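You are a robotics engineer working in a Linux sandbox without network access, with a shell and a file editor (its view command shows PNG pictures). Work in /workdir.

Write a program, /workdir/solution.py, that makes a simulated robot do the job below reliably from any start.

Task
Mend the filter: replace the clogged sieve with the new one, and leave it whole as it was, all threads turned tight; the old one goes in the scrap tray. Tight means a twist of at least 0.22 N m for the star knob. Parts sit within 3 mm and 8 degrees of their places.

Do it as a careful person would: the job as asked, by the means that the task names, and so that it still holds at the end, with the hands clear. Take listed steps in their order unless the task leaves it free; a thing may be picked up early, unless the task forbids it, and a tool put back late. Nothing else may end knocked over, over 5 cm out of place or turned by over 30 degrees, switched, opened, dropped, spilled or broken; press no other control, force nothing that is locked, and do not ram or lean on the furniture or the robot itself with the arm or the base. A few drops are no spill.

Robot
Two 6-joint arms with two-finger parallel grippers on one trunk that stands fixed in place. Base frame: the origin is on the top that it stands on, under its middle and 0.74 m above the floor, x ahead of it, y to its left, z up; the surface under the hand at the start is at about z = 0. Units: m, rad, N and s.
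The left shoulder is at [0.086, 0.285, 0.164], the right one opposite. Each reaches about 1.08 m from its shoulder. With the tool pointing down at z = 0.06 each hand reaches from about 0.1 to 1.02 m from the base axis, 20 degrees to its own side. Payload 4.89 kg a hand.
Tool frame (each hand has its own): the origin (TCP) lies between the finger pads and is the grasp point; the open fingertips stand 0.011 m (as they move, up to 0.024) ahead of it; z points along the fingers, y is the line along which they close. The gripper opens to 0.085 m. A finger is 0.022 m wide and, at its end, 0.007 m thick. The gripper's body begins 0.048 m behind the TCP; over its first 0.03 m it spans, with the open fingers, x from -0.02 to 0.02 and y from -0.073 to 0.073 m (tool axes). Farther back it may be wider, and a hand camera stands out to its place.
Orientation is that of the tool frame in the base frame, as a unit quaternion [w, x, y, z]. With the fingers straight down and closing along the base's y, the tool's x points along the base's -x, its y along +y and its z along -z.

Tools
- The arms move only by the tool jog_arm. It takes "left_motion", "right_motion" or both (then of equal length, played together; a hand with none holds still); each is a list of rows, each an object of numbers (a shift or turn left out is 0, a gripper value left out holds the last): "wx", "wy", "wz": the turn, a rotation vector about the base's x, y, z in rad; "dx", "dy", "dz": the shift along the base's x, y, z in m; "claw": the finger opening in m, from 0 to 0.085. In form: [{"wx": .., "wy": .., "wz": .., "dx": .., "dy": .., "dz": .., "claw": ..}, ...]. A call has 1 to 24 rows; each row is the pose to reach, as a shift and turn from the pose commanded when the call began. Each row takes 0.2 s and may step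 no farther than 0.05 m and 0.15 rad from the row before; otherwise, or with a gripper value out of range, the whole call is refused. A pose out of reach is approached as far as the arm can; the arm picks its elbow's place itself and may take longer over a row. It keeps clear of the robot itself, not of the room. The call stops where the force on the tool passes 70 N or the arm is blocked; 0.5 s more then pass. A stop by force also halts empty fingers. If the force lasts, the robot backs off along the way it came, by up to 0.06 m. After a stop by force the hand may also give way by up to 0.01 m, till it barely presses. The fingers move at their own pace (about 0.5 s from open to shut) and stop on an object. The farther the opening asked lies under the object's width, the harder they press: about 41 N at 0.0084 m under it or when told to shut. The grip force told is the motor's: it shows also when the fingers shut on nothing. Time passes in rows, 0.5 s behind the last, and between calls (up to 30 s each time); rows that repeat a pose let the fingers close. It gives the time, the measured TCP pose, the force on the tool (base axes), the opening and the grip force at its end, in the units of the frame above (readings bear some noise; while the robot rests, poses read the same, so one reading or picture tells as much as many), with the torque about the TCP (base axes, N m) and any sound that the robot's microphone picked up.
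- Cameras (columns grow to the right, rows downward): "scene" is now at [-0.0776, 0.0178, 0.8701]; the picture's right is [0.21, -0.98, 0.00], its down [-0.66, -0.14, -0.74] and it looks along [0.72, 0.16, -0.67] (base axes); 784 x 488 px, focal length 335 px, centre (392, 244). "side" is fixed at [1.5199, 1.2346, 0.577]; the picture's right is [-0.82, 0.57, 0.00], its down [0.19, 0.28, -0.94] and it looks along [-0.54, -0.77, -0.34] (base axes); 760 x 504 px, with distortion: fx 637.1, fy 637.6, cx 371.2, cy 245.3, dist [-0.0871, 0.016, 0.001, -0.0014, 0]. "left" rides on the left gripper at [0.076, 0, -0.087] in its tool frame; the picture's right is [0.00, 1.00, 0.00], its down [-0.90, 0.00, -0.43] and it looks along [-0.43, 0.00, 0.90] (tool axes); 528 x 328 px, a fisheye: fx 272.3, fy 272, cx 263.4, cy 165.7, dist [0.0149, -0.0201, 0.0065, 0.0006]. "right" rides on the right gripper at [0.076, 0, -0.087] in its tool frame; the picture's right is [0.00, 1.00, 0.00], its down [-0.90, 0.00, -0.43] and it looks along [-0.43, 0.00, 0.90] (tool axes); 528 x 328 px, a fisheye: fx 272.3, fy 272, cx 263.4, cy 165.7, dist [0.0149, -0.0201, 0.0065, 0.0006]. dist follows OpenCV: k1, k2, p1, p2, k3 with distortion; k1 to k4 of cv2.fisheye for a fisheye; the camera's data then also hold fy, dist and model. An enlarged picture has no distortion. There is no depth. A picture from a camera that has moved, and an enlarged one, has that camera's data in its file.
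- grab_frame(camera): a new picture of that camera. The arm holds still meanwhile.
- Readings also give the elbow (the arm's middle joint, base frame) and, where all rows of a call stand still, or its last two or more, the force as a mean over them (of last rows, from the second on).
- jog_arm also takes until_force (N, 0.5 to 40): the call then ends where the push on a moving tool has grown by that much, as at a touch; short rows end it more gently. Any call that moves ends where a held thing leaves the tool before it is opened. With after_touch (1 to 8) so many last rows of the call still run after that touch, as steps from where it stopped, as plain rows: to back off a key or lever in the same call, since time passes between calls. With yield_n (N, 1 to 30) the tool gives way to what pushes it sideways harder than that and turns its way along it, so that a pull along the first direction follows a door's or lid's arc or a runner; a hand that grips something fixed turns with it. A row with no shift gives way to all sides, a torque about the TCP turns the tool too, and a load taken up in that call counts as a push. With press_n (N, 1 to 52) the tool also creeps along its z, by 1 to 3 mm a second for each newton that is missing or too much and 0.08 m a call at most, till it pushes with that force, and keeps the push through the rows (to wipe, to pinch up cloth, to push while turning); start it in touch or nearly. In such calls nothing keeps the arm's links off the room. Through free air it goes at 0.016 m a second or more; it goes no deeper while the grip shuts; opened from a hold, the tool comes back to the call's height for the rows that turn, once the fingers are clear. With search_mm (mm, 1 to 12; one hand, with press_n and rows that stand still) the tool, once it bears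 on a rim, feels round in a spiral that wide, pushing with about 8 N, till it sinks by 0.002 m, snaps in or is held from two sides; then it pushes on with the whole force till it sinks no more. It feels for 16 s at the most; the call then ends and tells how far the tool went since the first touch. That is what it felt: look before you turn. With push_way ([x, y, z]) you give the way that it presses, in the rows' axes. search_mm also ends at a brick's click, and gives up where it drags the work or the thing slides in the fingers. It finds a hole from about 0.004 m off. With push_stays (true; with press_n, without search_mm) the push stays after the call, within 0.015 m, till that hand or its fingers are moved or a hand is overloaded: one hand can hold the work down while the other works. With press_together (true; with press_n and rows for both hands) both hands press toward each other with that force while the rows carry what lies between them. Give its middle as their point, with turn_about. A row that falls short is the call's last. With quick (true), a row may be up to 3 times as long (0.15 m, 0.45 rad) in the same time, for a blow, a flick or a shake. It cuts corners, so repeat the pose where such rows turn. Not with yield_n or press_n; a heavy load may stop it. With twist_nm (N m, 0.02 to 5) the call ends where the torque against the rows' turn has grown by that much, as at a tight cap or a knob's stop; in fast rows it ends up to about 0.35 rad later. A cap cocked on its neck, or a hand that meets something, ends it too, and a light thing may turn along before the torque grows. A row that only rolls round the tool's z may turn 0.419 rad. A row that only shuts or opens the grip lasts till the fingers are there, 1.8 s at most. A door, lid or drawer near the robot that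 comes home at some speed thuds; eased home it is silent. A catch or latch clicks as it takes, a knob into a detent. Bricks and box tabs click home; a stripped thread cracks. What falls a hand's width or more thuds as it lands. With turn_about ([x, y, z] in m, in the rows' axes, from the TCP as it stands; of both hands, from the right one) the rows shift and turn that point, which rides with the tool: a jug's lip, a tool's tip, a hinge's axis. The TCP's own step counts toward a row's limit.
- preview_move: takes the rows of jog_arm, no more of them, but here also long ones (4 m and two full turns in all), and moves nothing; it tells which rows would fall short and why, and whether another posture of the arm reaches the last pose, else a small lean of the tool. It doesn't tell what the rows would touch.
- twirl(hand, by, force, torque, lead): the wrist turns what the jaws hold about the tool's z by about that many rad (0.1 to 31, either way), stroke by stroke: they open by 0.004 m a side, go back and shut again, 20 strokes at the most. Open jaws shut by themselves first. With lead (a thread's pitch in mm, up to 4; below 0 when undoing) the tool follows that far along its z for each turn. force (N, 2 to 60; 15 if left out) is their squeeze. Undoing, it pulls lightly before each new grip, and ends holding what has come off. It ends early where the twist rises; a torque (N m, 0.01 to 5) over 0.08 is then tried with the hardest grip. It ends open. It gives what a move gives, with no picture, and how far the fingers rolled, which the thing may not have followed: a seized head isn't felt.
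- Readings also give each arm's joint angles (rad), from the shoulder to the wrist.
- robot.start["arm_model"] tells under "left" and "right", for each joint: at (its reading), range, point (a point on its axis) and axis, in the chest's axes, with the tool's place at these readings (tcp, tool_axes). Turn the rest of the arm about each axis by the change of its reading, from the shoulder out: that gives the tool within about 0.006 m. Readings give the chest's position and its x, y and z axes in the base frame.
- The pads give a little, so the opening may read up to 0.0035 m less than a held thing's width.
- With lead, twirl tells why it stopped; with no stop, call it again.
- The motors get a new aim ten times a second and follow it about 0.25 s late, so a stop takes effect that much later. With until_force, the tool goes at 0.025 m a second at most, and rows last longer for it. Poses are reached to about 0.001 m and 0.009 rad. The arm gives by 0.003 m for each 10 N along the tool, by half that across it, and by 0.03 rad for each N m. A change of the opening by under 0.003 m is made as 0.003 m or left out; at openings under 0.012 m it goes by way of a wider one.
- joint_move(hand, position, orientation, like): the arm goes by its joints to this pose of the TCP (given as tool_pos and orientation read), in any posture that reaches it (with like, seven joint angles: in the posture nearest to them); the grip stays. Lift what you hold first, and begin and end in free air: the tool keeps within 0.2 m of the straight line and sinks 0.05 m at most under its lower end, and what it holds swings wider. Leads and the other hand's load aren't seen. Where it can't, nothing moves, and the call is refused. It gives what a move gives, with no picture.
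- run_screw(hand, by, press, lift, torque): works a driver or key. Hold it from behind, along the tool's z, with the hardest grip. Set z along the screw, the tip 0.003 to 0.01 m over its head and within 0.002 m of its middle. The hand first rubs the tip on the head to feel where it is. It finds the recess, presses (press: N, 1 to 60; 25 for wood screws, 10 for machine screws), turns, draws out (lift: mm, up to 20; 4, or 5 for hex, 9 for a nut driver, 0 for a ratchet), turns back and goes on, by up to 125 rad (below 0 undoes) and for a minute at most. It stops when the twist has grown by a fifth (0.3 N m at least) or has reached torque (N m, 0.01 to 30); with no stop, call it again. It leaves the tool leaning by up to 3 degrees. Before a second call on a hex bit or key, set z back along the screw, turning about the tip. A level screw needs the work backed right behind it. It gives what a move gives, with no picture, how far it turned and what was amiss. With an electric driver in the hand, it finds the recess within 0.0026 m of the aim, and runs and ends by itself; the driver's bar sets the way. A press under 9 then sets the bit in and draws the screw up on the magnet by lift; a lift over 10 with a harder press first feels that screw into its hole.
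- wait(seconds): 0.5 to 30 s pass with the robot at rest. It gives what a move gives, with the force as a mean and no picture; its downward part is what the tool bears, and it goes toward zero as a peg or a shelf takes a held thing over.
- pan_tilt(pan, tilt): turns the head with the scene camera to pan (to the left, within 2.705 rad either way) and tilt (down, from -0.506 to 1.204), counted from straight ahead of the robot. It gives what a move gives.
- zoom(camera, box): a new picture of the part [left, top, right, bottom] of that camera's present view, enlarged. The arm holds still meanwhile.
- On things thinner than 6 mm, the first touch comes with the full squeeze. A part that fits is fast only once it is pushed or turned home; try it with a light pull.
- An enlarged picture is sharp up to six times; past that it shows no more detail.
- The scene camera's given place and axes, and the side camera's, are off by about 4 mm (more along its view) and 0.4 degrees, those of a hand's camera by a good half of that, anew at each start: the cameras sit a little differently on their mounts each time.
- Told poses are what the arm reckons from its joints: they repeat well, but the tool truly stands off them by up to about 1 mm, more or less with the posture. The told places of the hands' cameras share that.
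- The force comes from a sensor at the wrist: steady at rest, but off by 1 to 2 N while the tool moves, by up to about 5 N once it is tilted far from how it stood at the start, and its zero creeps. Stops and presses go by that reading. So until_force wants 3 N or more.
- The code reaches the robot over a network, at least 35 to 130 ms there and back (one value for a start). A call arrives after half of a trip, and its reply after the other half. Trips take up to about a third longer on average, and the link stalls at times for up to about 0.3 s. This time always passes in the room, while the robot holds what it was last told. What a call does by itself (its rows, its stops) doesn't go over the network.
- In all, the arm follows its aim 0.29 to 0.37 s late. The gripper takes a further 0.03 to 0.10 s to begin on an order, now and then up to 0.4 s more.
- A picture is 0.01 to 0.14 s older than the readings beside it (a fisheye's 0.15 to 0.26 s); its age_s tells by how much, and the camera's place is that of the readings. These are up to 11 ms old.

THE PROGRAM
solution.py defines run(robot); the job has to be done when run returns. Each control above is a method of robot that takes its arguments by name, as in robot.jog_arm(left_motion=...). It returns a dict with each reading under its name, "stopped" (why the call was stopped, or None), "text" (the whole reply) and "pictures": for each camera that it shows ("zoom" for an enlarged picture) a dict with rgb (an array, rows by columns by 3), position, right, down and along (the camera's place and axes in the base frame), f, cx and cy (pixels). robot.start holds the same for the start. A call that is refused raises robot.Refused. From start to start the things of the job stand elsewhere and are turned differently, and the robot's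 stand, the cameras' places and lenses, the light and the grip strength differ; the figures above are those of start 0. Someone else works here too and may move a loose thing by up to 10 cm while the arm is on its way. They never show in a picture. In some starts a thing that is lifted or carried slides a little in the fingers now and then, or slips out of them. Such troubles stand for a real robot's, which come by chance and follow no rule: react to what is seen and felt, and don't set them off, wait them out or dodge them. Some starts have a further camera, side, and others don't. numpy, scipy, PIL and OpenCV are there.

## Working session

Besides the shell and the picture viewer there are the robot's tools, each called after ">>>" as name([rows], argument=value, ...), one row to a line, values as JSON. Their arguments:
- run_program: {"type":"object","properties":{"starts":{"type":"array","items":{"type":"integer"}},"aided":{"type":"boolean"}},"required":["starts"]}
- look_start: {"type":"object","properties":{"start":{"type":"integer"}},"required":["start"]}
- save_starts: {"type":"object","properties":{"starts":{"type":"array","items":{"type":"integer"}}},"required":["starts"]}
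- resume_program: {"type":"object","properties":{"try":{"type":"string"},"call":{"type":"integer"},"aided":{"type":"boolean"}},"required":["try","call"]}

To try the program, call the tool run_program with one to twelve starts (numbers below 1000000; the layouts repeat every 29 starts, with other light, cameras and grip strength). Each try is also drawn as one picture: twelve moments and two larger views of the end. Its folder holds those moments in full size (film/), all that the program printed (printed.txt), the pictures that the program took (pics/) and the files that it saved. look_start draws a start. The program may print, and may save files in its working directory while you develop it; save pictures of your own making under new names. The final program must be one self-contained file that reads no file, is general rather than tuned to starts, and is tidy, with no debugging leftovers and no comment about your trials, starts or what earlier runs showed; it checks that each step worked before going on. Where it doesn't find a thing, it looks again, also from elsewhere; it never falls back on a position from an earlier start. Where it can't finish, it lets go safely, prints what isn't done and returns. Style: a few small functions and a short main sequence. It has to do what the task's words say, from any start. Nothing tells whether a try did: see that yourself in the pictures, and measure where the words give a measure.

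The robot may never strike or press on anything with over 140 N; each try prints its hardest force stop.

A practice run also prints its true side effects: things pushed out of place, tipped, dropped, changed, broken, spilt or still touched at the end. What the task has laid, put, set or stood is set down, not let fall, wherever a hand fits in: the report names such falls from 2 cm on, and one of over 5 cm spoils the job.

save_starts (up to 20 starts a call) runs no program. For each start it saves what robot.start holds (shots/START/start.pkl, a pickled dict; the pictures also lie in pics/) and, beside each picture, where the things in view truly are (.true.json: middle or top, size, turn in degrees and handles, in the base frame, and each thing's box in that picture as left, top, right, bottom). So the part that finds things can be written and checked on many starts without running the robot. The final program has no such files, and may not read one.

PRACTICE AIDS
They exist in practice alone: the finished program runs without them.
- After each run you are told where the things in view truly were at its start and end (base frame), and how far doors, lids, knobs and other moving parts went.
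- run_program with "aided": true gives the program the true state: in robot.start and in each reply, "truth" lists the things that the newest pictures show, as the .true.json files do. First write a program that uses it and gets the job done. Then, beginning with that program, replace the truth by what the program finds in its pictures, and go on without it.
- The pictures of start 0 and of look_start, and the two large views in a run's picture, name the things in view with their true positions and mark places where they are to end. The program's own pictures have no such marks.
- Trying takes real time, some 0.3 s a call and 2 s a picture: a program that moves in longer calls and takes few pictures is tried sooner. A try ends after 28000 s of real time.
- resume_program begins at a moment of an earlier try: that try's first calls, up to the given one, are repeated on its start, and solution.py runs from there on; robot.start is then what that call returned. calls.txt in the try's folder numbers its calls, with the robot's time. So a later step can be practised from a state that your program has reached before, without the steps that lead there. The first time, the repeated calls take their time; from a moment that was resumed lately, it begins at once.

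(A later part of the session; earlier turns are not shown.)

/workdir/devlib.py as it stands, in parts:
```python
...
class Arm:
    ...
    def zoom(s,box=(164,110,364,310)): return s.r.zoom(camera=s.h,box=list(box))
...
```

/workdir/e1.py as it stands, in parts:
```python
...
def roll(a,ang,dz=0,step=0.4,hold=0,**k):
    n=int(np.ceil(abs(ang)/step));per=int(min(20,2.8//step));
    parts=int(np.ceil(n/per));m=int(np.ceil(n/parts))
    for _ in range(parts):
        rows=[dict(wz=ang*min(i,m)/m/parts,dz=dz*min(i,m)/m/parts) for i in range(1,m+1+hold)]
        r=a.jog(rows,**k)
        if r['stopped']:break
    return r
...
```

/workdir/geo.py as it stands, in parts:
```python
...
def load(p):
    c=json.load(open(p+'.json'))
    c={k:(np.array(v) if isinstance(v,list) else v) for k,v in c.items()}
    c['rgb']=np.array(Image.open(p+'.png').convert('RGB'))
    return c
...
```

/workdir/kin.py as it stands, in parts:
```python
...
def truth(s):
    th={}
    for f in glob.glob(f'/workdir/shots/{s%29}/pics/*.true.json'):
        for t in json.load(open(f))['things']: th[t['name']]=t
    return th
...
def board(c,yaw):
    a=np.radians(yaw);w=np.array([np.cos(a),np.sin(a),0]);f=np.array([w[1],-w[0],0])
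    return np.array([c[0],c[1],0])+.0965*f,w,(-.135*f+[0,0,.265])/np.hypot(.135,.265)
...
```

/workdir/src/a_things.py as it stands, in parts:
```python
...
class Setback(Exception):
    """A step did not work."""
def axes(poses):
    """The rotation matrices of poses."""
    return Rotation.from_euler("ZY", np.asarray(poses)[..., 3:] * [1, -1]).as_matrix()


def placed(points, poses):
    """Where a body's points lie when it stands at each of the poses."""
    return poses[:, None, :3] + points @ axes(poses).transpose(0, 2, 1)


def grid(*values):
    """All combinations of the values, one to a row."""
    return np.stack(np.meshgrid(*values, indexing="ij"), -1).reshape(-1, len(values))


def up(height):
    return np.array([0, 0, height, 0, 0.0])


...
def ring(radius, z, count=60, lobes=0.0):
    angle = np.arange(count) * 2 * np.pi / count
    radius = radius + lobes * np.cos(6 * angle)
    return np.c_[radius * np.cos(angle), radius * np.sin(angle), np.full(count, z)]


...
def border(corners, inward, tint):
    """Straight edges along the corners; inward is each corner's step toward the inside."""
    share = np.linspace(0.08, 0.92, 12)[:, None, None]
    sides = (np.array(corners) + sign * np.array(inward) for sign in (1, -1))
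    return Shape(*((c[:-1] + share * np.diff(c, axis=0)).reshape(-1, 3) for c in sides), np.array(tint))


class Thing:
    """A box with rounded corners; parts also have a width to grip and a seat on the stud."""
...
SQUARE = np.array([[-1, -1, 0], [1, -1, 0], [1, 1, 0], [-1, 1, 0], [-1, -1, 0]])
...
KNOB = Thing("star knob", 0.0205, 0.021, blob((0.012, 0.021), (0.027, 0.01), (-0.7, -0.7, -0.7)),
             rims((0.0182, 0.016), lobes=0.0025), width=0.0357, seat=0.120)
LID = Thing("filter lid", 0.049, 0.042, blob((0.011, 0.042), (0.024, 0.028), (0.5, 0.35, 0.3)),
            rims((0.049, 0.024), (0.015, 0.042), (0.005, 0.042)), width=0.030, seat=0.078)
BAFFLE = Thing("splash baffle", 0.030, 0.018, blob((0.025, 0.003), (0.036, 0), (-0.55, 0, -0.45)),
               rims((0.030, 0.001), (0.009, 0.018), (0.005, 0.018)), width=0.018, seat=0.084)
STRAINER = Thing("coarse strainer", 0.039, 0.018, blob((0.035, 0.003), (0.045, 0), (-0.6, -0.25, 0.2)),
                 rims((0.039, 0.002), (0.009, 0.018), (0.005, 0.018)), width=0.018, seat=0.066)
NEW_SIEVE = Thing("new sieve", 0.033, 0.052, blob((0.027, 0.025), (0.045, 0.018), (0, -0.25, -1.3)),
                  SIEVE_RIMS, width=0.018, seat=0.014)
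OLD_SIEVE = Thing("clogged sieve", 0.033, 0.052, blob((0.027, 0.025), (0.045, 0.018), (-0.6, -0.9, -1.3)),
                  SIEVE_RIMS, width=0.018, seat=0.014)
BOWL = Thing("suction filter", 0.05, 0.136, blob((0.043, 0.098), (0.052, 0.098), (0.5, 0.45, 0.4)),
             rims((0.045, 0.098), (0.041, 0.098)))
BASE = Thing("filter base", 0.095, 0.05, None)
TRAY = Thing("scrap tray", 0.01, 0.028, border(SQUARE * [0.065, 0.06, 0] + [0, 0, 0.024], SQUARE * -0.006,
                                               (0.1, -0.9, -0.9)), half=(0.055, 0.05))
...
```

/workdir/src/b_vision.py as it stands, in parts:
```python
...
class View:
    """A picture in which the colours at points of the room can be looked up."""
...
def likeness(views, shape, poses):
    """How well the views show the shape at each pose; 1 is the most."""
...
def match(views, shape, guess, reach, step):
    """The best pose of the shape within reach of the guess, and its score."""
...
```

View /workdir/view/a.png

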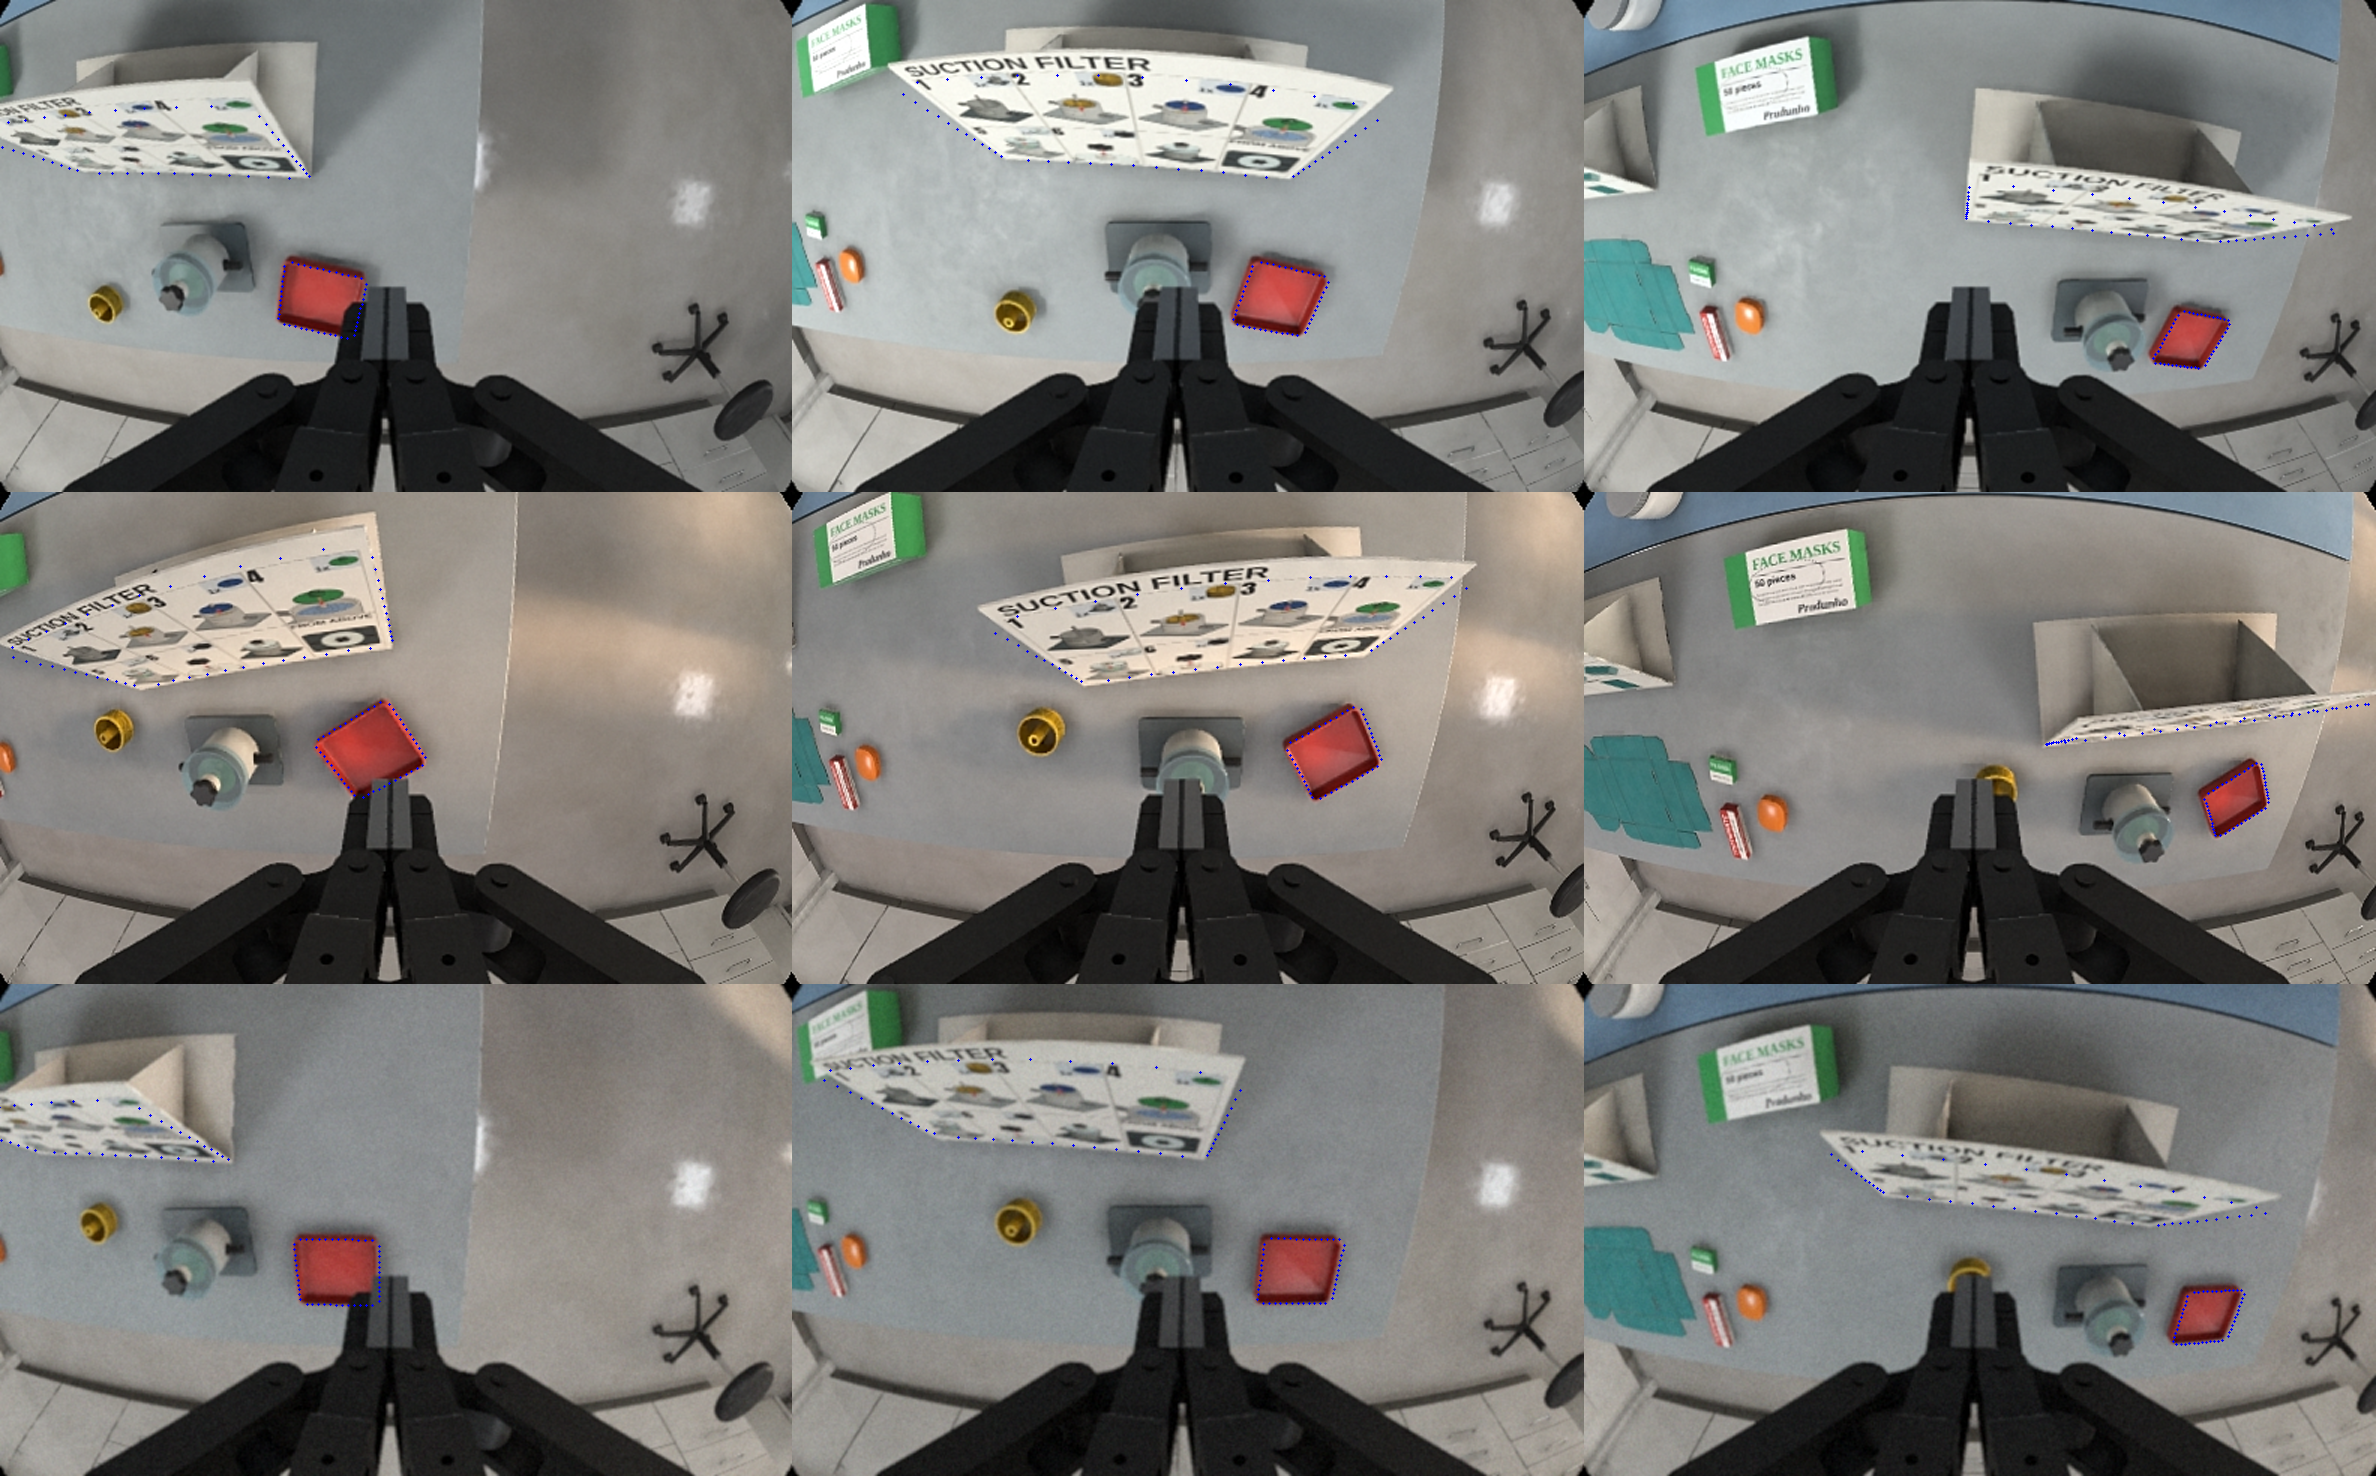

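```bash
cd /workdir && cat > t3.py <<'E'
import sys,glob,time
exec(open('src/a_things.py').read()+open('src/b_vision.py').read())
import geo,kin
np.set_printoptions(precision=4,suppress=True,linewidth=200)
def leafpose(t):
    o,w,u=kin.board(t['centre'],t['yaw']);return np.array([*o,np.radians(t['yaw']-90),0.47])
D=[]
for s in (0,1,3,4,5,7,10,15,20,22,25,27):
    fs=sorted(glob.glob(f'runs/008_start{s}/pics/*_left.json'))[1:4]
    D.append(([View(geo.load(f[:-5]),0) for f in fs],kin.truth(s)))
for L in (.297,.305,.312,.32):
  for lean in (.5,.54,.58,.62):
    sh=border(SQUARE[:, [2, 1, 0]] * [0, 0.21, L/2] + [0, 0, L/2],SQUARE[:, [2, 1, 0]] * -0.004, (0.25, 0.25, 0.22))
    r=[]
    for V,th in D:
        T=leafpose(th['leaflet']);T[4]=lean
        p,sc=match(V,sh,T,[.02,.02,0,.06,0],[.005,.005,1,.02,1]);r.append([*(p-T)[[0,1,3]]*1000,sc])
    print(L,lean,np.mean(r,0),np.std(r,0))
for a,b in((.065,.06),(.067,.062),(.069,.064),(.071,.066),(.073,.068)):
    sh=border(SQUARE * [a, b, 0] + [0, 0, 0.024], SQUARE * -0.005,(0.0, -0.9, -0.9));r=[]
    for V,th in D:
        t=th['scrap tray'];T=np.array([*t.get('top',t.get('centre'))[:2],0,np.radians(t['yaw']),0])
        p,sc=match(V,sh,T,[.02,.02,0,.06,0],[.005,.005,1,.02,1]);r.append([*(p-T)[[0,1,3]]*1000,sc])
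    print(a,np.mean(r,0),np.std(r,0))
E
python3 t3.py
```

```text
0.297 0.5 [-0.7812 -0.2083  0.2083  0.4706] [ 3.7684  3.1389 10.5306  0.0596]
0.297 0.54 [ 1.7187 -0.4167  0.8333  0.5562] [2.1968 2.8106 8.8585 0.05  ]
0.297 0.58 [ 7.3958 -1.0417 -0.4167  0.4021] [5.1843 3.4923 8.8878 0.0475]
0.297 0.62 [ 5.1562 -1.3542  1.0417  0.3554] [7.6807 7.7006 6.8052 0.0289]
0.305 0.5 [-2.8125  0.6771  1.6667  0.4755] [ 3.4375  3.292  12.6381  0.057 ]
0.305 0.54 [ 2.8125 -1.3021 -0.8333  0.5418] [2.3731 3.2622 8.0579 0.0454]
0.305 0.58 [11.1979 -0.7292 -0.8333  0.374 ] [6.4573 3.7311 7.9931 0.0354]
0.305 0.62 [ 3.6979 -1.6667  2.2917  0.3378] [5.7986 6.5914 9.7606 0.029 ]
0.312 0.5 [-0.9375 -0.2083  2.5     0.5122] [ 2.7063  3.7268 11.547   0.0615]
0.312 0.54 [ 5.3125 -0.7812  2.7083  0.4824] [2.4407 2.8882 7.0311 0.0397]
0.312 0.58 [ 7.3958 -3.9583  2.5     0.3666] [ 7.5426  4.7826 12.1192  0.0306]
0.312 0.62 [ 1.6667 -2.8646  2.9167  0.3376] [2.3292 7.1099 8.5898 0.0341]
0.32 0.5 [-0.1562 -0.625   1.4583  0.5259] [2.3263 2.7362 5.9912 0.0607]
0.32 0.54 [ 4.375  -1.9271  3.9583  0.4335] [2.2535 2.9031 9.8138 0.0384]
0.32 0.58 [ 4.5833 -1.3542 -1.25    0.3536] [ 6.8624  4.4402 15.0174  0.0295]
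0.32 0.62 [ 1.8229 -2.1875  4.375   0.3268] [ 2.7888  8.155  10.2635  0.0347]
0.065 [-7.9167 -3.2813  1.0417  0.6391] [1.9654 4.629  6.3294 0.0416]
0.067 [-8.2813 -3.9583  0.      0.6721] [ 2.5404  4.5667 18.4278  0.0399]
0.069 [-7.2396 -5.7292 10.8333  0.6596] [ 3.684   5.9939 24.7768  0.0498]
0.071 [-6.0938 -6.6146  4.1667  0.6272] [ 3.5275  5.86   19.239   0.058 ]
0.073 [-6.8229 -7.6042  2.2917  0.5765] [3.6305 6.8028 9.9717 0.0476]
```

```bash
cd /workdir && python3 - <<'E'
s=open('src/a_things.py').read()
i=s.index('TRAY = Thing')
s=s[:i]+'''TRAY = Thing("scrap tray", 0.01, 0.028, border(SQUARE * [0.067, 0.062, 0] + [0, 0, 0.016], SQUARE * -0.007, (0, -0.9, -0.9)),
             border(SQUARE * [0.067, 0.062, 0] + [0, 0, 0.027], SQUARE * -0.0015, (0, -0.8, -0.8)), half=(0.057, 0.052))
LEAFLET = Thing("leaflet", 0.012, 0.316, border(SQUARE[:, ::-1] * [0, 0.21, 0.153] + [0, 0, 0.153], SQUARE[:, ::-1] * -0.005,
                                                (0.25, 0.25, 0.22)), half=(0, 0.21))
LEAFLET_LEAN = 0.524
'''
open('src/a_things.py','w').write(s)
E
cat > src/c_hand.py <<'E'


# ---------------------------------------------------------------- the arms

DOWN = np.diag([-1.0, 1, -1])
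ZOOM_BOX = [128, 0, 400, 272]
# Balls round the gripper, its camera and its wrist: x, y, z in the hand's frame, radius.
GRIPPER = np.array([[0, 0, z, 0.042] for z in np.arange(0.10, 0.27, 0.032)]
                   + [[-0.076, 0, 0.087, 0.028], [-0.045, 0, 0.1, 0.025], [0.045, 0, 0.105, 0.028], [0, 0, 0.06, 0.03]]
                   + [[0, s * y, z, r] for s in (-1, 1) for y, z, r in ((0.045, 0.05, 0.024), (0.035, 0.02, 0.02), (0.022, -0.008, 0.014))])


class Hand:
    """One arm with its gripper and camera."""

    def __init__(self, robot, side):
        self.robot, self.side, self.state = robot, side, robot.start
        self.sign = 1 if side == "left" else -1
        self.shoulder = np.array([0.06, 0.42 * self.sign, 0.164])
        self.mount = np.zeros(3)
        self.load = None

    def read(self, name):
        return np.array(self.state[f"{self.side}_{name}"])

    @property
    def frame(self):
        return Rotation.from_quat(np.roll(self.read("orientation"), -1)).as_matrix() @ DOWN

    @property
    def pose(self):
        frame, joints = self.frame, self.read("joint angles")
        yaw = np.arctan2(-frame[0, 1], frame[1, 1])
        yaw += 2 * np.pi * np.round((self.sign * (joints[6] - joints[0]) - yaw) / (2 * np.pi))
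        return np.array([*self.read("tool_pos"), yaw, np.arcsin(frame[2, 0])])

    def body(self, poses):
        """Centres and radii of balls round the arm at each pose, and its slack to the joints' limits."""
        frames = axes(poses)
        wrist = poses[:, :3] + 0.242 * frames[:, :, 2]
        x, y, _ = (wrist - self.shoulder).T
        heading = np.arctan2(y, x) + self.sign * np.arcsin(0.134 / np.maximum(np.hypot(x, y), 0.14))
        ahead = np.c_[np.cos(heading), np.sin(heading), 0 * x]
        out = self.sign * np.cross([0, 0, 1], ahead)
        link = self.sign * np.cross(out, frames[:, :, 2])
        knuckle = wrist - 0.1 * link / np.linalg.norm(link, axis=1, keepdims=True)
        far, high = np.sum((knuckle - self.shoulder) * ahead, 1), knuckle[:, 2] - self.shoulder[2]
        span = np.hypot(far, high)
        rise = np.arctan2(high, far) + np.arccos(np.minimum((span ** 2 + 0.425 ** 2 - 0.392 ** 2) / (0.85 * span), 1))
        elbow = self.shoulder + 0.425 * (np.cos(rise)[:, None] * ahead + np.outer(np.sin(rise), [0, 0, 1]))
        limbs = [(self.shoulder - 0.138 * out, elbow - 0.138 * out, 0.055, 10), (elbow - 0.147 * out, elbow, 0.058, 5),
                 (elbow, knuckle + 0.127 * out, 0.04, 12), (knuckle + 0.147 * out, knuckle, 0.042, 5), (knuckle, wrist, 0.042, 4)]
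        centres = [np.linspace(a, b, count, axis=1) for a, b, _, count in limbs] + [placed(GRIPPER[:, :3], poses)]
        radii = [np.full(count, radius) for *_, radius, count in limbs] + [GRIPPER[:, 3]]
        slack = np.minimum(2 * (0.815 - span), 0.1 * (2.95 - np.abs(poses[:, 3] - heading)))
        return np.concatenate(centres, 1), np.concatenate(radii), slack

    def jog(self, rows, **options):
        self.state = self.robot.jog_arm(**{f"{self.side}_motion": rows}, **options)
        return self.state["stopped"]

    def move(self, goal, step=0.04, **options):
        """Goes straight to a pose; tells why it stopped, if it did."""
        for _ in range(6):
            start = self.pose
            way = goal - start
            count = np.ceil(max(np.linalg.norm(way[:3]) / step, np.linalg.norm(way[3:]) / 0.11, 0.1))
            poses = start + np.outer(np.arange(1, min(count, 24) + 1) / count, way)
            turns = Rotation.from_matrix(axes(poses) @ self.frame.T).as_rotvec()
            rows = np.c_[poses[:, :3] - start[:3], turns].tolist()
            stop = self.jog([dict(zip(("dx", "dy", "dz", "wx", "wy", "wz"), row)) for row in rows], **options)
            if stop or count <= 24:
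                break
        if self.load and not self.holds(self.load):
            raise Setback(f"the {self.load.name} slipped out")
        return stop

    def go(self, goal, step=0.04):
        """Moves through free air."""
        stop = self.move(goal, step)
        if stop or np.linalg.norm(self.pose[:3] - goal[:3]) > 0.01:
            raise Setback(f"the {self.side} arm fell short: {stop}")

    def settle(self, goal):
        """Takes out what is left of the way to a pose."""
        for _ in range(3):
            if np.linalg.norm(self.pose[:3] - goal[:3]) > 0.0005:
                self.go(goal)

    def lower(self, goal, beyond=0.0):
        """Feels its way down to a pose, and a little beyond; tells how far above it the hand stopped."""
        if not self.move(goal + up(0.006 * (beyond > 0)), 0.005, until_force=4) and beyond:
            self.move(goal - up(beyond), 0.0015, until_force=3)
        return self.pose[2] - goal[2]

    def claw(self, gap):
        self.load = None
        self.jog([{"claw": gap}])

    def holds(self, part):
        return -0.003 < self.read("finger_gap") - part.width < 0.006

    def view(self, zoom=True):
        self.jog([{}])
        if zoom:
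            picture = self.robot.zoom(camera=self.side, box=ZOOM_BOX)["pictures"]["zoom"]
        else:
            picture = self.robot.grab_frame(camera=self.side)["pictures"][self.side]
        return View(picture, self.frame @ self.mount)
E
cat > src/d_bench.py <<'E'


# ---------------------------------------------------------------- finding room

MARGIN = 0.02
YAWS = np.radians(np.arange(-160, 161, 20))
LEANS = np.arange(0, 0.71, 0.1)


def distance(points, thing, pose):
    """From each point to the outside of a thing."""
    local = (points - pose[:3]) @ axes(pose)
    aside = np.linalg.norm(np.maximum(np.abs(local[..., :2]) - thing.half, 0), axis=-1) - thing.radius
    above = local[..., 2] - thing.height
    return np.hypot(np.maximum(aside, 0), np.maximum(above, 0)) + np.minimum(np.maximum(aside, above), 0)


def grips(part, feet, yaws, leans):
    """The hand's poses that hold a part standing at each of the feet by its top."""
    ways = grid(np.arange(len(feet)), yaws, leans)
    poses = np.c_[feet[ways[:, 0].astype(int), :3], ways[:, 1:]] + up(part.height)
    poses[:, :3] += axes(poses)[:, :, 2] * (0.012 + 0.008 * poses[:, 4:])
    return poses


def clearance(hand, poses, things):
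    """How much room the arm and its load have at each pose, up to the margin."""
    centres, radii, room = hand.body(poses)
    if hand.load:
        part = hand.load
        skirt = np.vstack([ring(part.radius, 0, 12), ring(part.radius / 2, 0, 6)]) - [0, 0, part.height]
        centres = np.concatenate([centres, placed(np.array([[0, 0, -0.012]]), poses) + skirt], 1)
        radii = np.r_[radii, np.zeros(len(skirt))]
    for thing, pose in things.items():
        if thing is not hand.load:
            room = np.minimum(room, (distance(centres, thing, pose) - radii).min(1))
    return np.minimum(room, MARGIN)


def headroom(hand, poses, things):
    """The clearance on the last stretch down to each pose."""
    return np.min([clearance(hand, poses + up(z), things) for z in (0, 0.025, 0.05)], 0)


def handiest(hand, poses, room):
    """Of the poses with the most room, the one that is nearest and most upright."""
    way = poses - hand.pose
    best = np.argmax(room - 0.01 * np.linalg.norm(way[:, :3], axis=1) - 0.001 * np.abs(way[:, 3]) - 0.03 * poses[:, 4])
    return poses[best], room[best]


def route(hand, goal, things):
    """The corners of a short and clear way to a pose."""
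    start, dice = hand.pose, np.random.default_rng(0)
    share = np.linspace(0, 1, 14)[:, None]

    def rooms(ways):
        poses = ways[:, :-1, None] + share * np.diff(ways, axis=1)[:, :, None]
        return clearance(hand, poses.reshape(-1, 5), things).reshape(len(ways), -1)

    best = np.linspace(start, goal, 4)
    direct = rooms(best[None])[0]
    enough = min(direct[0], direct[-1]) - 0.002
    if direct.min() > enough:
        return [goal]
    for spread in (0.1, 0.1, 0.05, 0.03, 0.02):
        ways = np.repeat(best[None], 80, 0)
        ways[1:, 1:3] += dice.normal(0, spread, (79, 2, 5)) * [1, 1, 1, 5, 0]
        ways[:, 1:3, 2] = np.maximum(ways[:, 1:3, 2], min(start[2], goal[2]))
        room = rooms(ways)
        length = np.linalg.norm(np.diff(ways, axis=1) * [1, 1, 1, 0.1, 0], axis=2).sum(1)
        best = ways[np.argmin(length + 100 * np.maximum(enough - room.min(1), 0) - 20 * room.mean(1))]
    if rooms(best[None]).min() < min(enough, -0.008):
        raise Setback("no clear way for the arm")
    return best[1:]
E
cat > src/e_job.py <<'E'


# ---------------------------------------------------------------- the job

STUD_TOP = 0.134
PITCH = 0.00125
TIGHT = 0.30
LOOKOUTS = np.array([[0.65, 0.52, 0.48, 0, 0], [0.65, 0.25, 0.48, 0, 0], [0.55, 0, 0.48, 0, 0]])
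RIGHT_REST = np.array([0.45, -0.45, 0.45, 0, 0])
SPOTS = grid(np.arange(0.5, 1.1, 0.005), np.arange(-0.25, 0.7, 0.005), [0], [0], [0])


class Job:
    """What is known of the bench, and the steps that work on it."""

    def __init__(self, robot):
        self.robot, self.left, self.right = robot, Hand(robot, "left"), Hand(robot, "right")
        self.at = {}
        self.stack = [OLD_SIEVE, STRAINER, BAFFLE, LID, KNOB]
        self.overview = []

    def others(self, *ignored):
        return {thing: pose for thing, pose in self.at.items() if thing not in ignored}

    def travel(self, hand, goal):
        for corner in route(hand, goal, self.at):
            hand.go(corner)

    def set_filter(self, pose):
        self.at[BOWL] = self.at[BASE] = np.array([*pose[:2], 0, 0, 0])

    def survey(self):
        """Lifts both hands clear and finds the leaflet, the filter, the tray and the new sieve."""
        for hand in (self.right, self.left):
            hand.claw(0)
            hand.go(hand.pose + up(0.48 - hand.pose[2]))
        self.right.go(RIGHT_REST)
        for pose in LOOKOUTS:
            self.left.go(pose)
            self.overview.append(self.left.view(zoom=False))
        self.at[LEAFLET] = self.see_leaflet()
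        self.at[TRAY] = self.spot(TRAY, 0)
        self.at[NEW_SIEVE] = self.spot(NEW_SIEVE, 0)
        self.set_filter(self.spot(KNOB, KNOB.seat))

    def see_leaflet(self):
        return match(self.overview, LEAFLET.rough, np.array([0.67, 0.22, 0, 0, LEAFLET_LEAN]),
                     [0.14, 0.26, 0, 0.5, 0], [0.008, 0.012, 1, 0.05, 1])[0]

    def spot(self, thing, z):
        poses = SPOTS + up(z)
        return poses[likeness(self.overview, thing.rough, poses).argmax()]

    def look(self, hand, thing, guess):
        """Brings the camera over a thing and takes a picture."""
        poses = grid(*(guess[:3, None] + [[0], [0], [min(thing.height, 0.1)]]), YAWS, LEANS)
        poses[:, :3] += axes(poses) @ [0.06, 0, 0.14]
        self.travel(hand, handiest(hand, poses, clearance(hand, poses, self.at))[0])
        return hand.view()

    def measure(self, view, thing, guess):
        rough, score = match([view], thing.rough, guess, [0.03, 0.03, 0, 0, 0], [0.003] * 5)
        return rough

    def calibrate(self):
        for yaw in (np.pi / 2, -np.pi / 2):
            for offset in (0.06, 0):
                pose = self.at[BOWL] + [0, np.sign(yaw) * offset, 0.26, yaw, 0]
                self.travel(self.left, pose)
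                self.measure(self.left.view(), *((KNOB, self.at[BOWL] + up(KNOB.seat)) if KNOB in self.stack else (BOWL, self.at[BOWL])))

    def find_filter(self):
        """Looks where the stud is now; gives the picture."""
        thing = LID if LID in self.stack else BOWL
        view = self.look(self.left, BOWL, self.at[BOWL])
        self.set_filter(self.measure(view, thing, self.at[BOWL] + up(thing.seat or 0)))
        return view

    def find(self, hand, thing):
        """Looks where a thing on the table is now."""
        self.at[thing] = self.measure(self.look(hand, thing, self.at[thing]), thing, self.at[thing])
        return self.at[thing]

    def grasp(self, hand, part, pose, hover, gap):
        """Comes down on a part from above and shuts the fingers on it."""
        hand.claw(gap)
        self.travel(hand, pose + up(hover))
        hand.settle(pose + up(hover))
        if hand.lower(pose) > 0.003:
            raise Setback(f"the hand met something above the {part.name}")
        hand.claw(0)
        if not hand.holds(part):
            raise Setback(f"the fingers missed the {part.name}")
        hand.load = part

    def release(self, hand, gap, height):
        hand.claw(gap)
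        hand.go(hand.pose + up(height))

    def best_grip(self, hand, part, leans):
        foot = self.at[part]
        yaws = foot[3] + np.pi / 3 * np.arange(-3, 4) if part is KNOB else YAWS
        poses = grips(part, foot[None], yaws, leans)
        return handiest(hand, poses, headroom(hand, poses, self.others(part)))

    def pick(self, hand, part, leans=(0,)):
        """Takes a part from the table."""
        self.find(hand, part)
        pose, room = self.best_grip(hand, part, leans)
        self.grasp(hand, part, pose, 0.04, part.width + 0.02)
        hand.go(pose + up(0.05), 0.02)
        del self.at[part]

    def free_spot(self, hand, part):
        """The pose that sets the held part on a bare place where the left hand can take it upright."""
        feet = self.at[BOWL] + grid(np.arange(-0.3, 0.15, 0.012), np.arange(-0.3, 0.365, 0.012), [0], [0], [0])
        gaps = np.min([distance(feet[:, :3] + [0, 0, 0.01], *item) for item in self.at.items()], 0) - part.radius
        feet = feet[gaps > 0.008]
        yaws = YAWS[2::3]
        room = headroom(self.left, grips(part, feet, yaws, [0]), self.at).reshape(len(feet), -1).max(1)
        merit = np.minimum(room, gaps[gaps > 0.008]) - 0.02 * np.linalg.norm(feet - self.at[BOWL], axis=1)
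        poses = grips(part, feet, yaws, [hand.pose[4] * (hand.pose[4] > 0.05)])
        room = headroom(hand, poses, self.at) + np.repeat(merit, len(yaws))
        pose, _ = handiest(hand, poses, room)
        return pose, feet[np.abs(poses - pose).sum(1).argmin() // len(yaws)]

    def set_down(self, hand, pose, foot):
        part = hand.load
        self.travel(hand, pose + up(0.05))
        hand.lower(pose, beyond=0.006)
        self.at[part] = foot
        self.release(hand, part.width + 0.02, 0.045)

    def park(self, hand):
        self.set_down(hand, *self.free_spot(hand, hand.load))

    def within_reach(self, part):
        """Moves a part that the left hand cannot take upright to where it can."""
        if self.best_grip(self.left, part, [0])[1] > 0.002:
            return
        hand = max((self.right, self.left), key=lambda hand: self.best_grip(hand, part, LEANS)[1])
        if hand is self.right:
            self.travel(self.left, LOOKOUTS[0])
        self.pick(hand, part, LEANS)
        self.park(hand)
        if hand is self.right:
            self.travel(hand, RIGHT_REST)

    def over_stud(self, part, z):
        return np.array([*self.at[BOWL][:2], z + part.height + 0.012, self.left.pose[3], 0])

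    def take_off(self, part):
        """Lifts the top part of the stack off the stud."""
        hand = self.left
        self.find_filter()
        pose = self.over_stud(part, part.seat)
        pose[2] = max(pose[2], STUD_TOP - 0.0477)
        self.grasp(hand, part, pose, 0.185 - pose[2], part.width + (0.012 if part is OLD_SIEVE else 0.02))
        hand.go(pose + up(STUD_TOP + 0.02 - part.seat), 0.01)
        self.stack.remove(part)

    def twirl(self, turns, **options):
        hand = self.left
        hand.load = None
        hand.state = self.robot.twirl(hand="left", by=2 * np.pi * turns, lead=1000 * PITCH * np.sign(turns), **options)
        self.knob_z -= hand.state.get("fingers rolled", 0) / (2 * np.pi) * PITCH
        return hand.state["stopped"] or ""

    def grasp_knob(self):
        view = self.find_filter()
        star = self.measure(view, KNOB, self.at[BOWL] + up(self.knob_z))
        pose = self.over_stud(KNOB, self.knob_z)
        pose[:2] = star[:2]
        pose[3] = star[3] + np.pi / 3 * np.round((1.0 - star[3]) / (np.pi / 3))
        self.grasp(self.left, KNOB, pose, 0.04, 0.056)

    def unscrew(self):
        self.knob_z = KNOB.seat
        for _ in range(8):
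            self.grasp_knob()
            if "come off" in self.twirl(-2):
                self.left.load = KNOB
                self.left.go(self.over_stud(KNOB, STUD_TOP + 0.02), 0.01)
                self.stack.remove(KNOB)
                return
            self.left.go(self.left.pose + up(0.04))
        raise Setback("the star knob does not come off")

    def scrap(self):
        """Sets the held sieve into the tray."""
        hand = self.left
        tray = self.find(hand, TRAY)
        shifts = grid([-0.016, -0.008, 0, 0.008, 0.016], [-0.014, -0.007, 0, 0.007, 0.014], [0.004])
        feet = placed(shifts, tray[None])[0]
        poses = grips(OLD_SIEVE, feet, YAWS, [0, 0.07, 0.14]) + up(0.008)
        room = headroom(hand, poses, self.others(TRAY)) - 0.2 * np.repeat(np.linalg.norm(shifts, axis=1), len(poses) // len(feet))
        pose, _ = handiest(hand, poses, room)
        self.set_down(hand, pose, tray + up(0.004))

    def held_foot(self, view, part):
        hand = self.left
        return np.array([0, 0, -part.height - 0.012, 0, 0])

    def thread_on(self, part, depth):
        """Lowers the held part over the stud till its foot is at the depth."""
        hand = self.left
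        view = self.find_filter()
        foot = self.held_foot(view, part)
        pose = self.over_stud(part, 0)
        pose[:3] = self.at[BOWL][:3] - axes(pose) @ foot[:3]
        self.travel(hand, pose + up(STUD_TOP + 0.018))
        hand.go(pose + up(STUD_TOP + 0.004))
        hand.settle(pose + up(STUD_TOP + 0.004))
        goal = pose + up(depth)
        goal[2] = max(goal[2], STUD_TOP - 0.0477)
        if hand.move(pose + up(STUD_TOP - 0.005), 0.0015, until_force=3) or hand.lower(goal, beyond=0.003) > 0.003:
            raise Setback(f"the {part.name} did not go down the stud")
        self.stack.append(part)

    def fit(self, part):
        self.within_reach(part)
        self.pick(self.left, part)
        self.thread_on(part, part.seat)
        self.release(self.left, part.width + (0.012 if part is NEW_SIEVE else 0.02), 0.185 - self.left.pose[2])

    def screw_on(self):
        self.within_reach(KNOB)
        self.pick(self.left, KNOB)
        self.knob_z = 0.1275
        self.thread_on(KNOB, self.knob_z)
        for _ in range(8):
            stop = self.twirl(2, torque=TIGHT)
            self.left.go(self.left.pose + up(0.04))
            if "torque" in stop:
                return
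            self.grasp_knob()
        raise Setback("the star knob does not get tight")

    def work(self):
        self.survey()
        self.calibrate()
        self.within_reach(NEW_SIEVE)
        self.unscrew()
        self.park(self.left)
        for part in (LID, BAFFLE, STRAINER):
            self.take_off(part)
            self.park(self.left)
        self.calibrate()
        self.take_off(OLD_SIEVE)
        self.scrap()
        for part in (NEW_SIEVE, STRAINER, BAFFLE, LID):
            self.fit(part)
        self.screw_on()
        self.find_filter()
        self.travel(self.left, LOOKOUTS[1])


def run(robot):
    Job(robot).work()
E
cat > mock.py <<'E'
"""kinematic dry run of the planner on the true layouts"""
import sys,time,pickle
import numpy as np
src=''.join(open(f'src/{n}.py').read() for n in('a_things','b_vision','c_hand','d_bench','e_job'))
exec(src)
import kin
np.set_printoptions(precision=3,suppress=True,linewidth=200)
class Fake:
    def __init__(s,seed):
        s.start=pickle.load(open(f'shots/{seed}/start.pkl','rb'));s.st={k:v for k,v in s.start.items() if k!='pictures'};s.n=0;s.t=0
        s.th=kin.truth(seed);s.low={'left':(1,),'right':(1,)};s.span=0
        lf=s.th['leaflet'];o,w,u=kin.board(lf['centre'],lf['yaw']);s.leaf=np.array([*o,np.radians(lf['yaw']-90),LEAFLET_LEAN])
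    def jog_arm(s,left_motion=None,right_motion=None,**k):
        side='left' if left_motion else 'right';rows=left_motion or right_motion;h=getattr(s.job,side);s.n+=1;s.t+=.2*len(rows)+.6
        p0=np.array(s.st[side+'_tool_pos']);R0=Rotation.from_quat(np.roll(s.st[side+'_orientation'],-1));prev=np.zeros(6)
        for r in rows:
            v=np.array([r.get(k,0) for k in('dx','dy','dz','wx','wy','wz')])
            assert np.linalg.norm(v[:3]-prev[:3])<=.05 and (Rotation.from_rotvec(v[3:])*Rotation.from_rotvec(prev[3:]).inv()).magnitude()<=.15;prev=v
            s.st=dict(s.st);y0=h.pose[3]
            s.st[side+'_tool_pos']=p0+v[:3];s.st[side+'_orientation']=np.roll((Rotation.from_rotvec(v[3:])*R0).as_quat(),1)
            s.st[side+'_joint angles']=[0]*6+[h.sign*y0];h.state=s.st
            if 'claw' in r: s.st[side+'_finger_gap']=r['claw']
            c,rad,sl=h.body(h.pose[None]);d=(distance(c,LEAFLET,s.leaf)-rad).min()+.012
            s.low[side]=min(s.low[side],(round(d,3),s.job.what));s.span=max(s.span,.815-sl[0]/2)
        return s.st
    def twirl(s,by,**k): return dict(s.st,stopped='come off' if by<0 else 'torque')
Hand.holds=lambda s,p:True
Hand.view=lambda s,zoom=True:None
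class Dry(Job):
    what=''
    def true(s,thing):
        t=s.robot.th[thing.name];return np.array([*t.get('top',t.get('centre'))[:2],0,np.radians(t['yaw']),0])
    def see_leaflet(s): return s.robot.leaf
    def spot(s,thing,z): return s.true(thing)
    def measure(s,view,thing,guess): return guess
    def set_down(s,hand,pose,foot):
        s.what=hand.load.name[:6];s.log.append(f'{hand.side[0]}:{hand.load.name.split()[0][:3]} {foot[0]:.2f},{foot[1]:.2f}'+(f' L{pose[4]:.2f}' if pose[4] else ''));Job.set_down(s,hand,pose,foot)
for seed in map(int,sys.argv[1:]) if sys.argv[1:] else range(29):
    f=Fake(seed);j=Dry(f);f.job=j;j.log=[];t0=time.time()
    try: j.work()
    except Setback as e: print('FAIL',e)
    print(seed,f.low['left'],f.low['right'][0],'span %.3f'%f.span,f.n,round(f.t),'cpu',round(time.time()-t0),' '.join(j.log),flush=True)
E
timeout 550 python3 mock.py 0 1 2 7 10 15 20 27
```

```text
0 (np.float64(0.041), 'splash') 0.091 span 0.808 173 272 cpu 9 l:sta 0.75,0.11 l:fil 0.78,0.35 l:spl 0.84,0.07 l:coa 0.80,0.46 l:clo 0.93,0.47
1 (np.float64(0.029), 'coarse') 0.111 span 0.808 183 292 cpu 9 r:new 0.86,0.05 L0.60 l:sta 0.75,0.11 l:fil 0.78,0.35 l:spl 0.75,0.04 l:coa 0.82,0.46 l:clo 0.95,0.41
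2 (np.float64(0.031), 'clogge') 0.075 span 0.808 192 298 cpu 11 r:new 0.86,0.05 L0.30 l:sta 0.75,0.11 l:fil 0.72,0.29 l:spl 0.85,0.37 l:coa 0.69,0.19 l:clo 0.96,0.40 L0.07
7 (np.float64(0.038), 'clogge') 0.038 span 0.808 186 294 cpu 10 r:new 0.86,0.05 L0.40 l:sta 0.85,0.37 l:fil 0.74,0.33 l:spl 0.93,0.38 l:coa 0.69,0.44 l:clo 0.82,0.49
10 (np.float64(0.028), 'clogge') 0.079 span 0.808 177 293 cpu 8 r:new 0.85,0.05 L0.40 l:sta 0.78,0.03 l:fil 0.69,-0.01 l:spl 0.84,0.51 l:coa 0.92,0.56 l:clo 0.96,0.42
15 (np.float64(0.031), 'clogge') 0.1 span 0.805 164 265 cpu 8 l:sta 0.85,0.42 l:fil 0.78,0.12 l:spl 0.78,0.46 l:coa 0.84,0.54 l:clo 0.97,0.49 L0.07
20 (np.float64(0.026), '') 0.052 span 0.808 184 300 cpu 11 r:new 0.85,0.05 L0.30 l:sta 0.84,0.37 l:fil 0.80,0.52 l:spl 0.90,0.57 l:coa 0.69,0.56 l:clo 0.94,0.45
27 (np.float64(0.028), 'coarse') 0.042 span 0.808 168 272 cpu 9 l:sta 0.78,0.35 l:fil 0.70,0.41 l:spl 0.78,0.49 l:coa 0.60,0.38 l:clo 0.91,0.43
```

```bash
cd /workdir && cat > src/dev_log.py <<'E'

# ======== development only
import pickle, sys, traceback, time
np.set_printoptions(precision=4, suppress=True, linewidth=200)
class Proxy:
    def __init__(s, robot):
        s.r = robot; s.start = robot.start; s.Refused = robot.Refused; s.n = 0; s.truth = {}; s.recs = []; s.f = open('log.txt', 'w'); s.t = 0
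        s.note(robot.start)
    def note(s, r):
        s.seen = {t['name']: t for t in r.get('truth', [])}
        s.truth.update(s.seen)
    def log(s, *a): print(s.n, '%.0f' % s.t, *a, file=s.f, flush=True)
    def __getattr__(s, name):
        def call(**k):
            r = getattr(s.r, name)(**k); s.n += 1; s.t = r.get('t', s.t)
            if r.get('pictures'): s.note(r)
            if name in ('jog_arm', 'twirl', 'wait'):
                h = 'right' if 'right_motion' in k else 'left'
                ex = {a: b for a, b in r.items() if a not in ('stopped', 'text', 't', 'pictures', 'truth', 'chest position', 'chest axes', 'head pan, tilt') and not a.startswith(('left_', 'right_')) and 'allow' not in a}
                rv = Rotation.from_matrix(Rotation.from_quat(np.roll(r[h + '_orientation'], -1)).as_matrix() @ DOWN).as_euler('ZYX')
                s.log(name[:3], h[0], len(k.get(h + '_motion', [])), np.array(r[h + '_tool_pos']), rv.round(3), r[h + '_ft_force'], r[h + '_moment'][2], r[h + '_finger_gap'], r['stopped'] or '', ex or '')
            return r
        return call
def traced(cls, names):
    for name in names:
        def wrap(f, name):
            def g(s, *a, **k):
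                s.robot.log('>>', name, *[x.name for x in a if isinstance(x, Thing)])
                return f(s, *a, **k)
            return g
        if hasattr(cls, name): setattr(cls, name, wrap(getattr(cls, name), name))
_view = Hand.view
def view(s, *a, **k):
    v = _view(s, *a, **k); v.n = s.robot.n
    s.robot.recs.append(dict(kind='view', n=v.n, side=s.side, pose=s.pose, frame=s.frame, mount=s.mount.copy(), load=s.load and s.load.name, truth=dict(s.robot.truth), seen=list(s.robot.seen), gap=s.read('finger_gap')))
    return v
Hand.view = view
E
cat > src/dev_aided.py <<'E'
class Aided(Job):
    def true(s, thing, z=0):
        t = s.robot.truth[thing.name]
        return np.array([*t.get('top', t.get('centre'))[:2], z, np.radians(t['yaw']) * (thing in (TRAY, KNOB)), 0])
    def spot(s, thing, z): return s.true(thing, z)
    def measure(s, view, thing, guess):
        s.robot.recs.append(dict(kind='measure', n=view.n, thing=thing.name, guess=guess))
        t = s.robot.truth[thing.name]; s.robot.log('true', thing.name, t.get('centre'), t['yaw'], t.get('tilt'), 'off', (s.true(thing) - guess)[:2])
        return s.true(thing, guess[2])
    def held_foot(s, view, part):
        t = s.robot.truth[part.name]; h = s.left
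        foot = (np.array(t['centre']) - [0, 0, part.height / 2] - h.pose[:3]) @ h.frame
        s.robot.recs.append(dict(kind='held', n=view.n, thing=part.name))
        s.robot.log('held', part.name, foot + [0, 0, part.height + .012], t.get('tilt'))
        return np.array([foot[0], 0, foot[2], 0, 0])
traced(Job, 'survey calibrate within_reach unscrew park take_off scrap fit screw_on pick grasp thread_on set_down find find_filter'.split())
def run(robot):
    p = Proxy(robot); j = Aided(p)
    try:
        j.work(); print('done', p.n, p.t)
    except Exception as e:
        p.log(traceback.format_exc()); print('FAIL', p.n, repr(e)); j.left.view(False); j.left.view()
    pickle.dump(p.recs, open('recs.pkl', 'wb'))
E
cat src/{a_things,b_vision,c_hand,d_bench,e_job,dev_log,dev_aided}.py > solution.py; python3 -c "import solution"; df -h . | tail -1
```

```text
/dev/vda        252G  1.8G   80G   3% /
```

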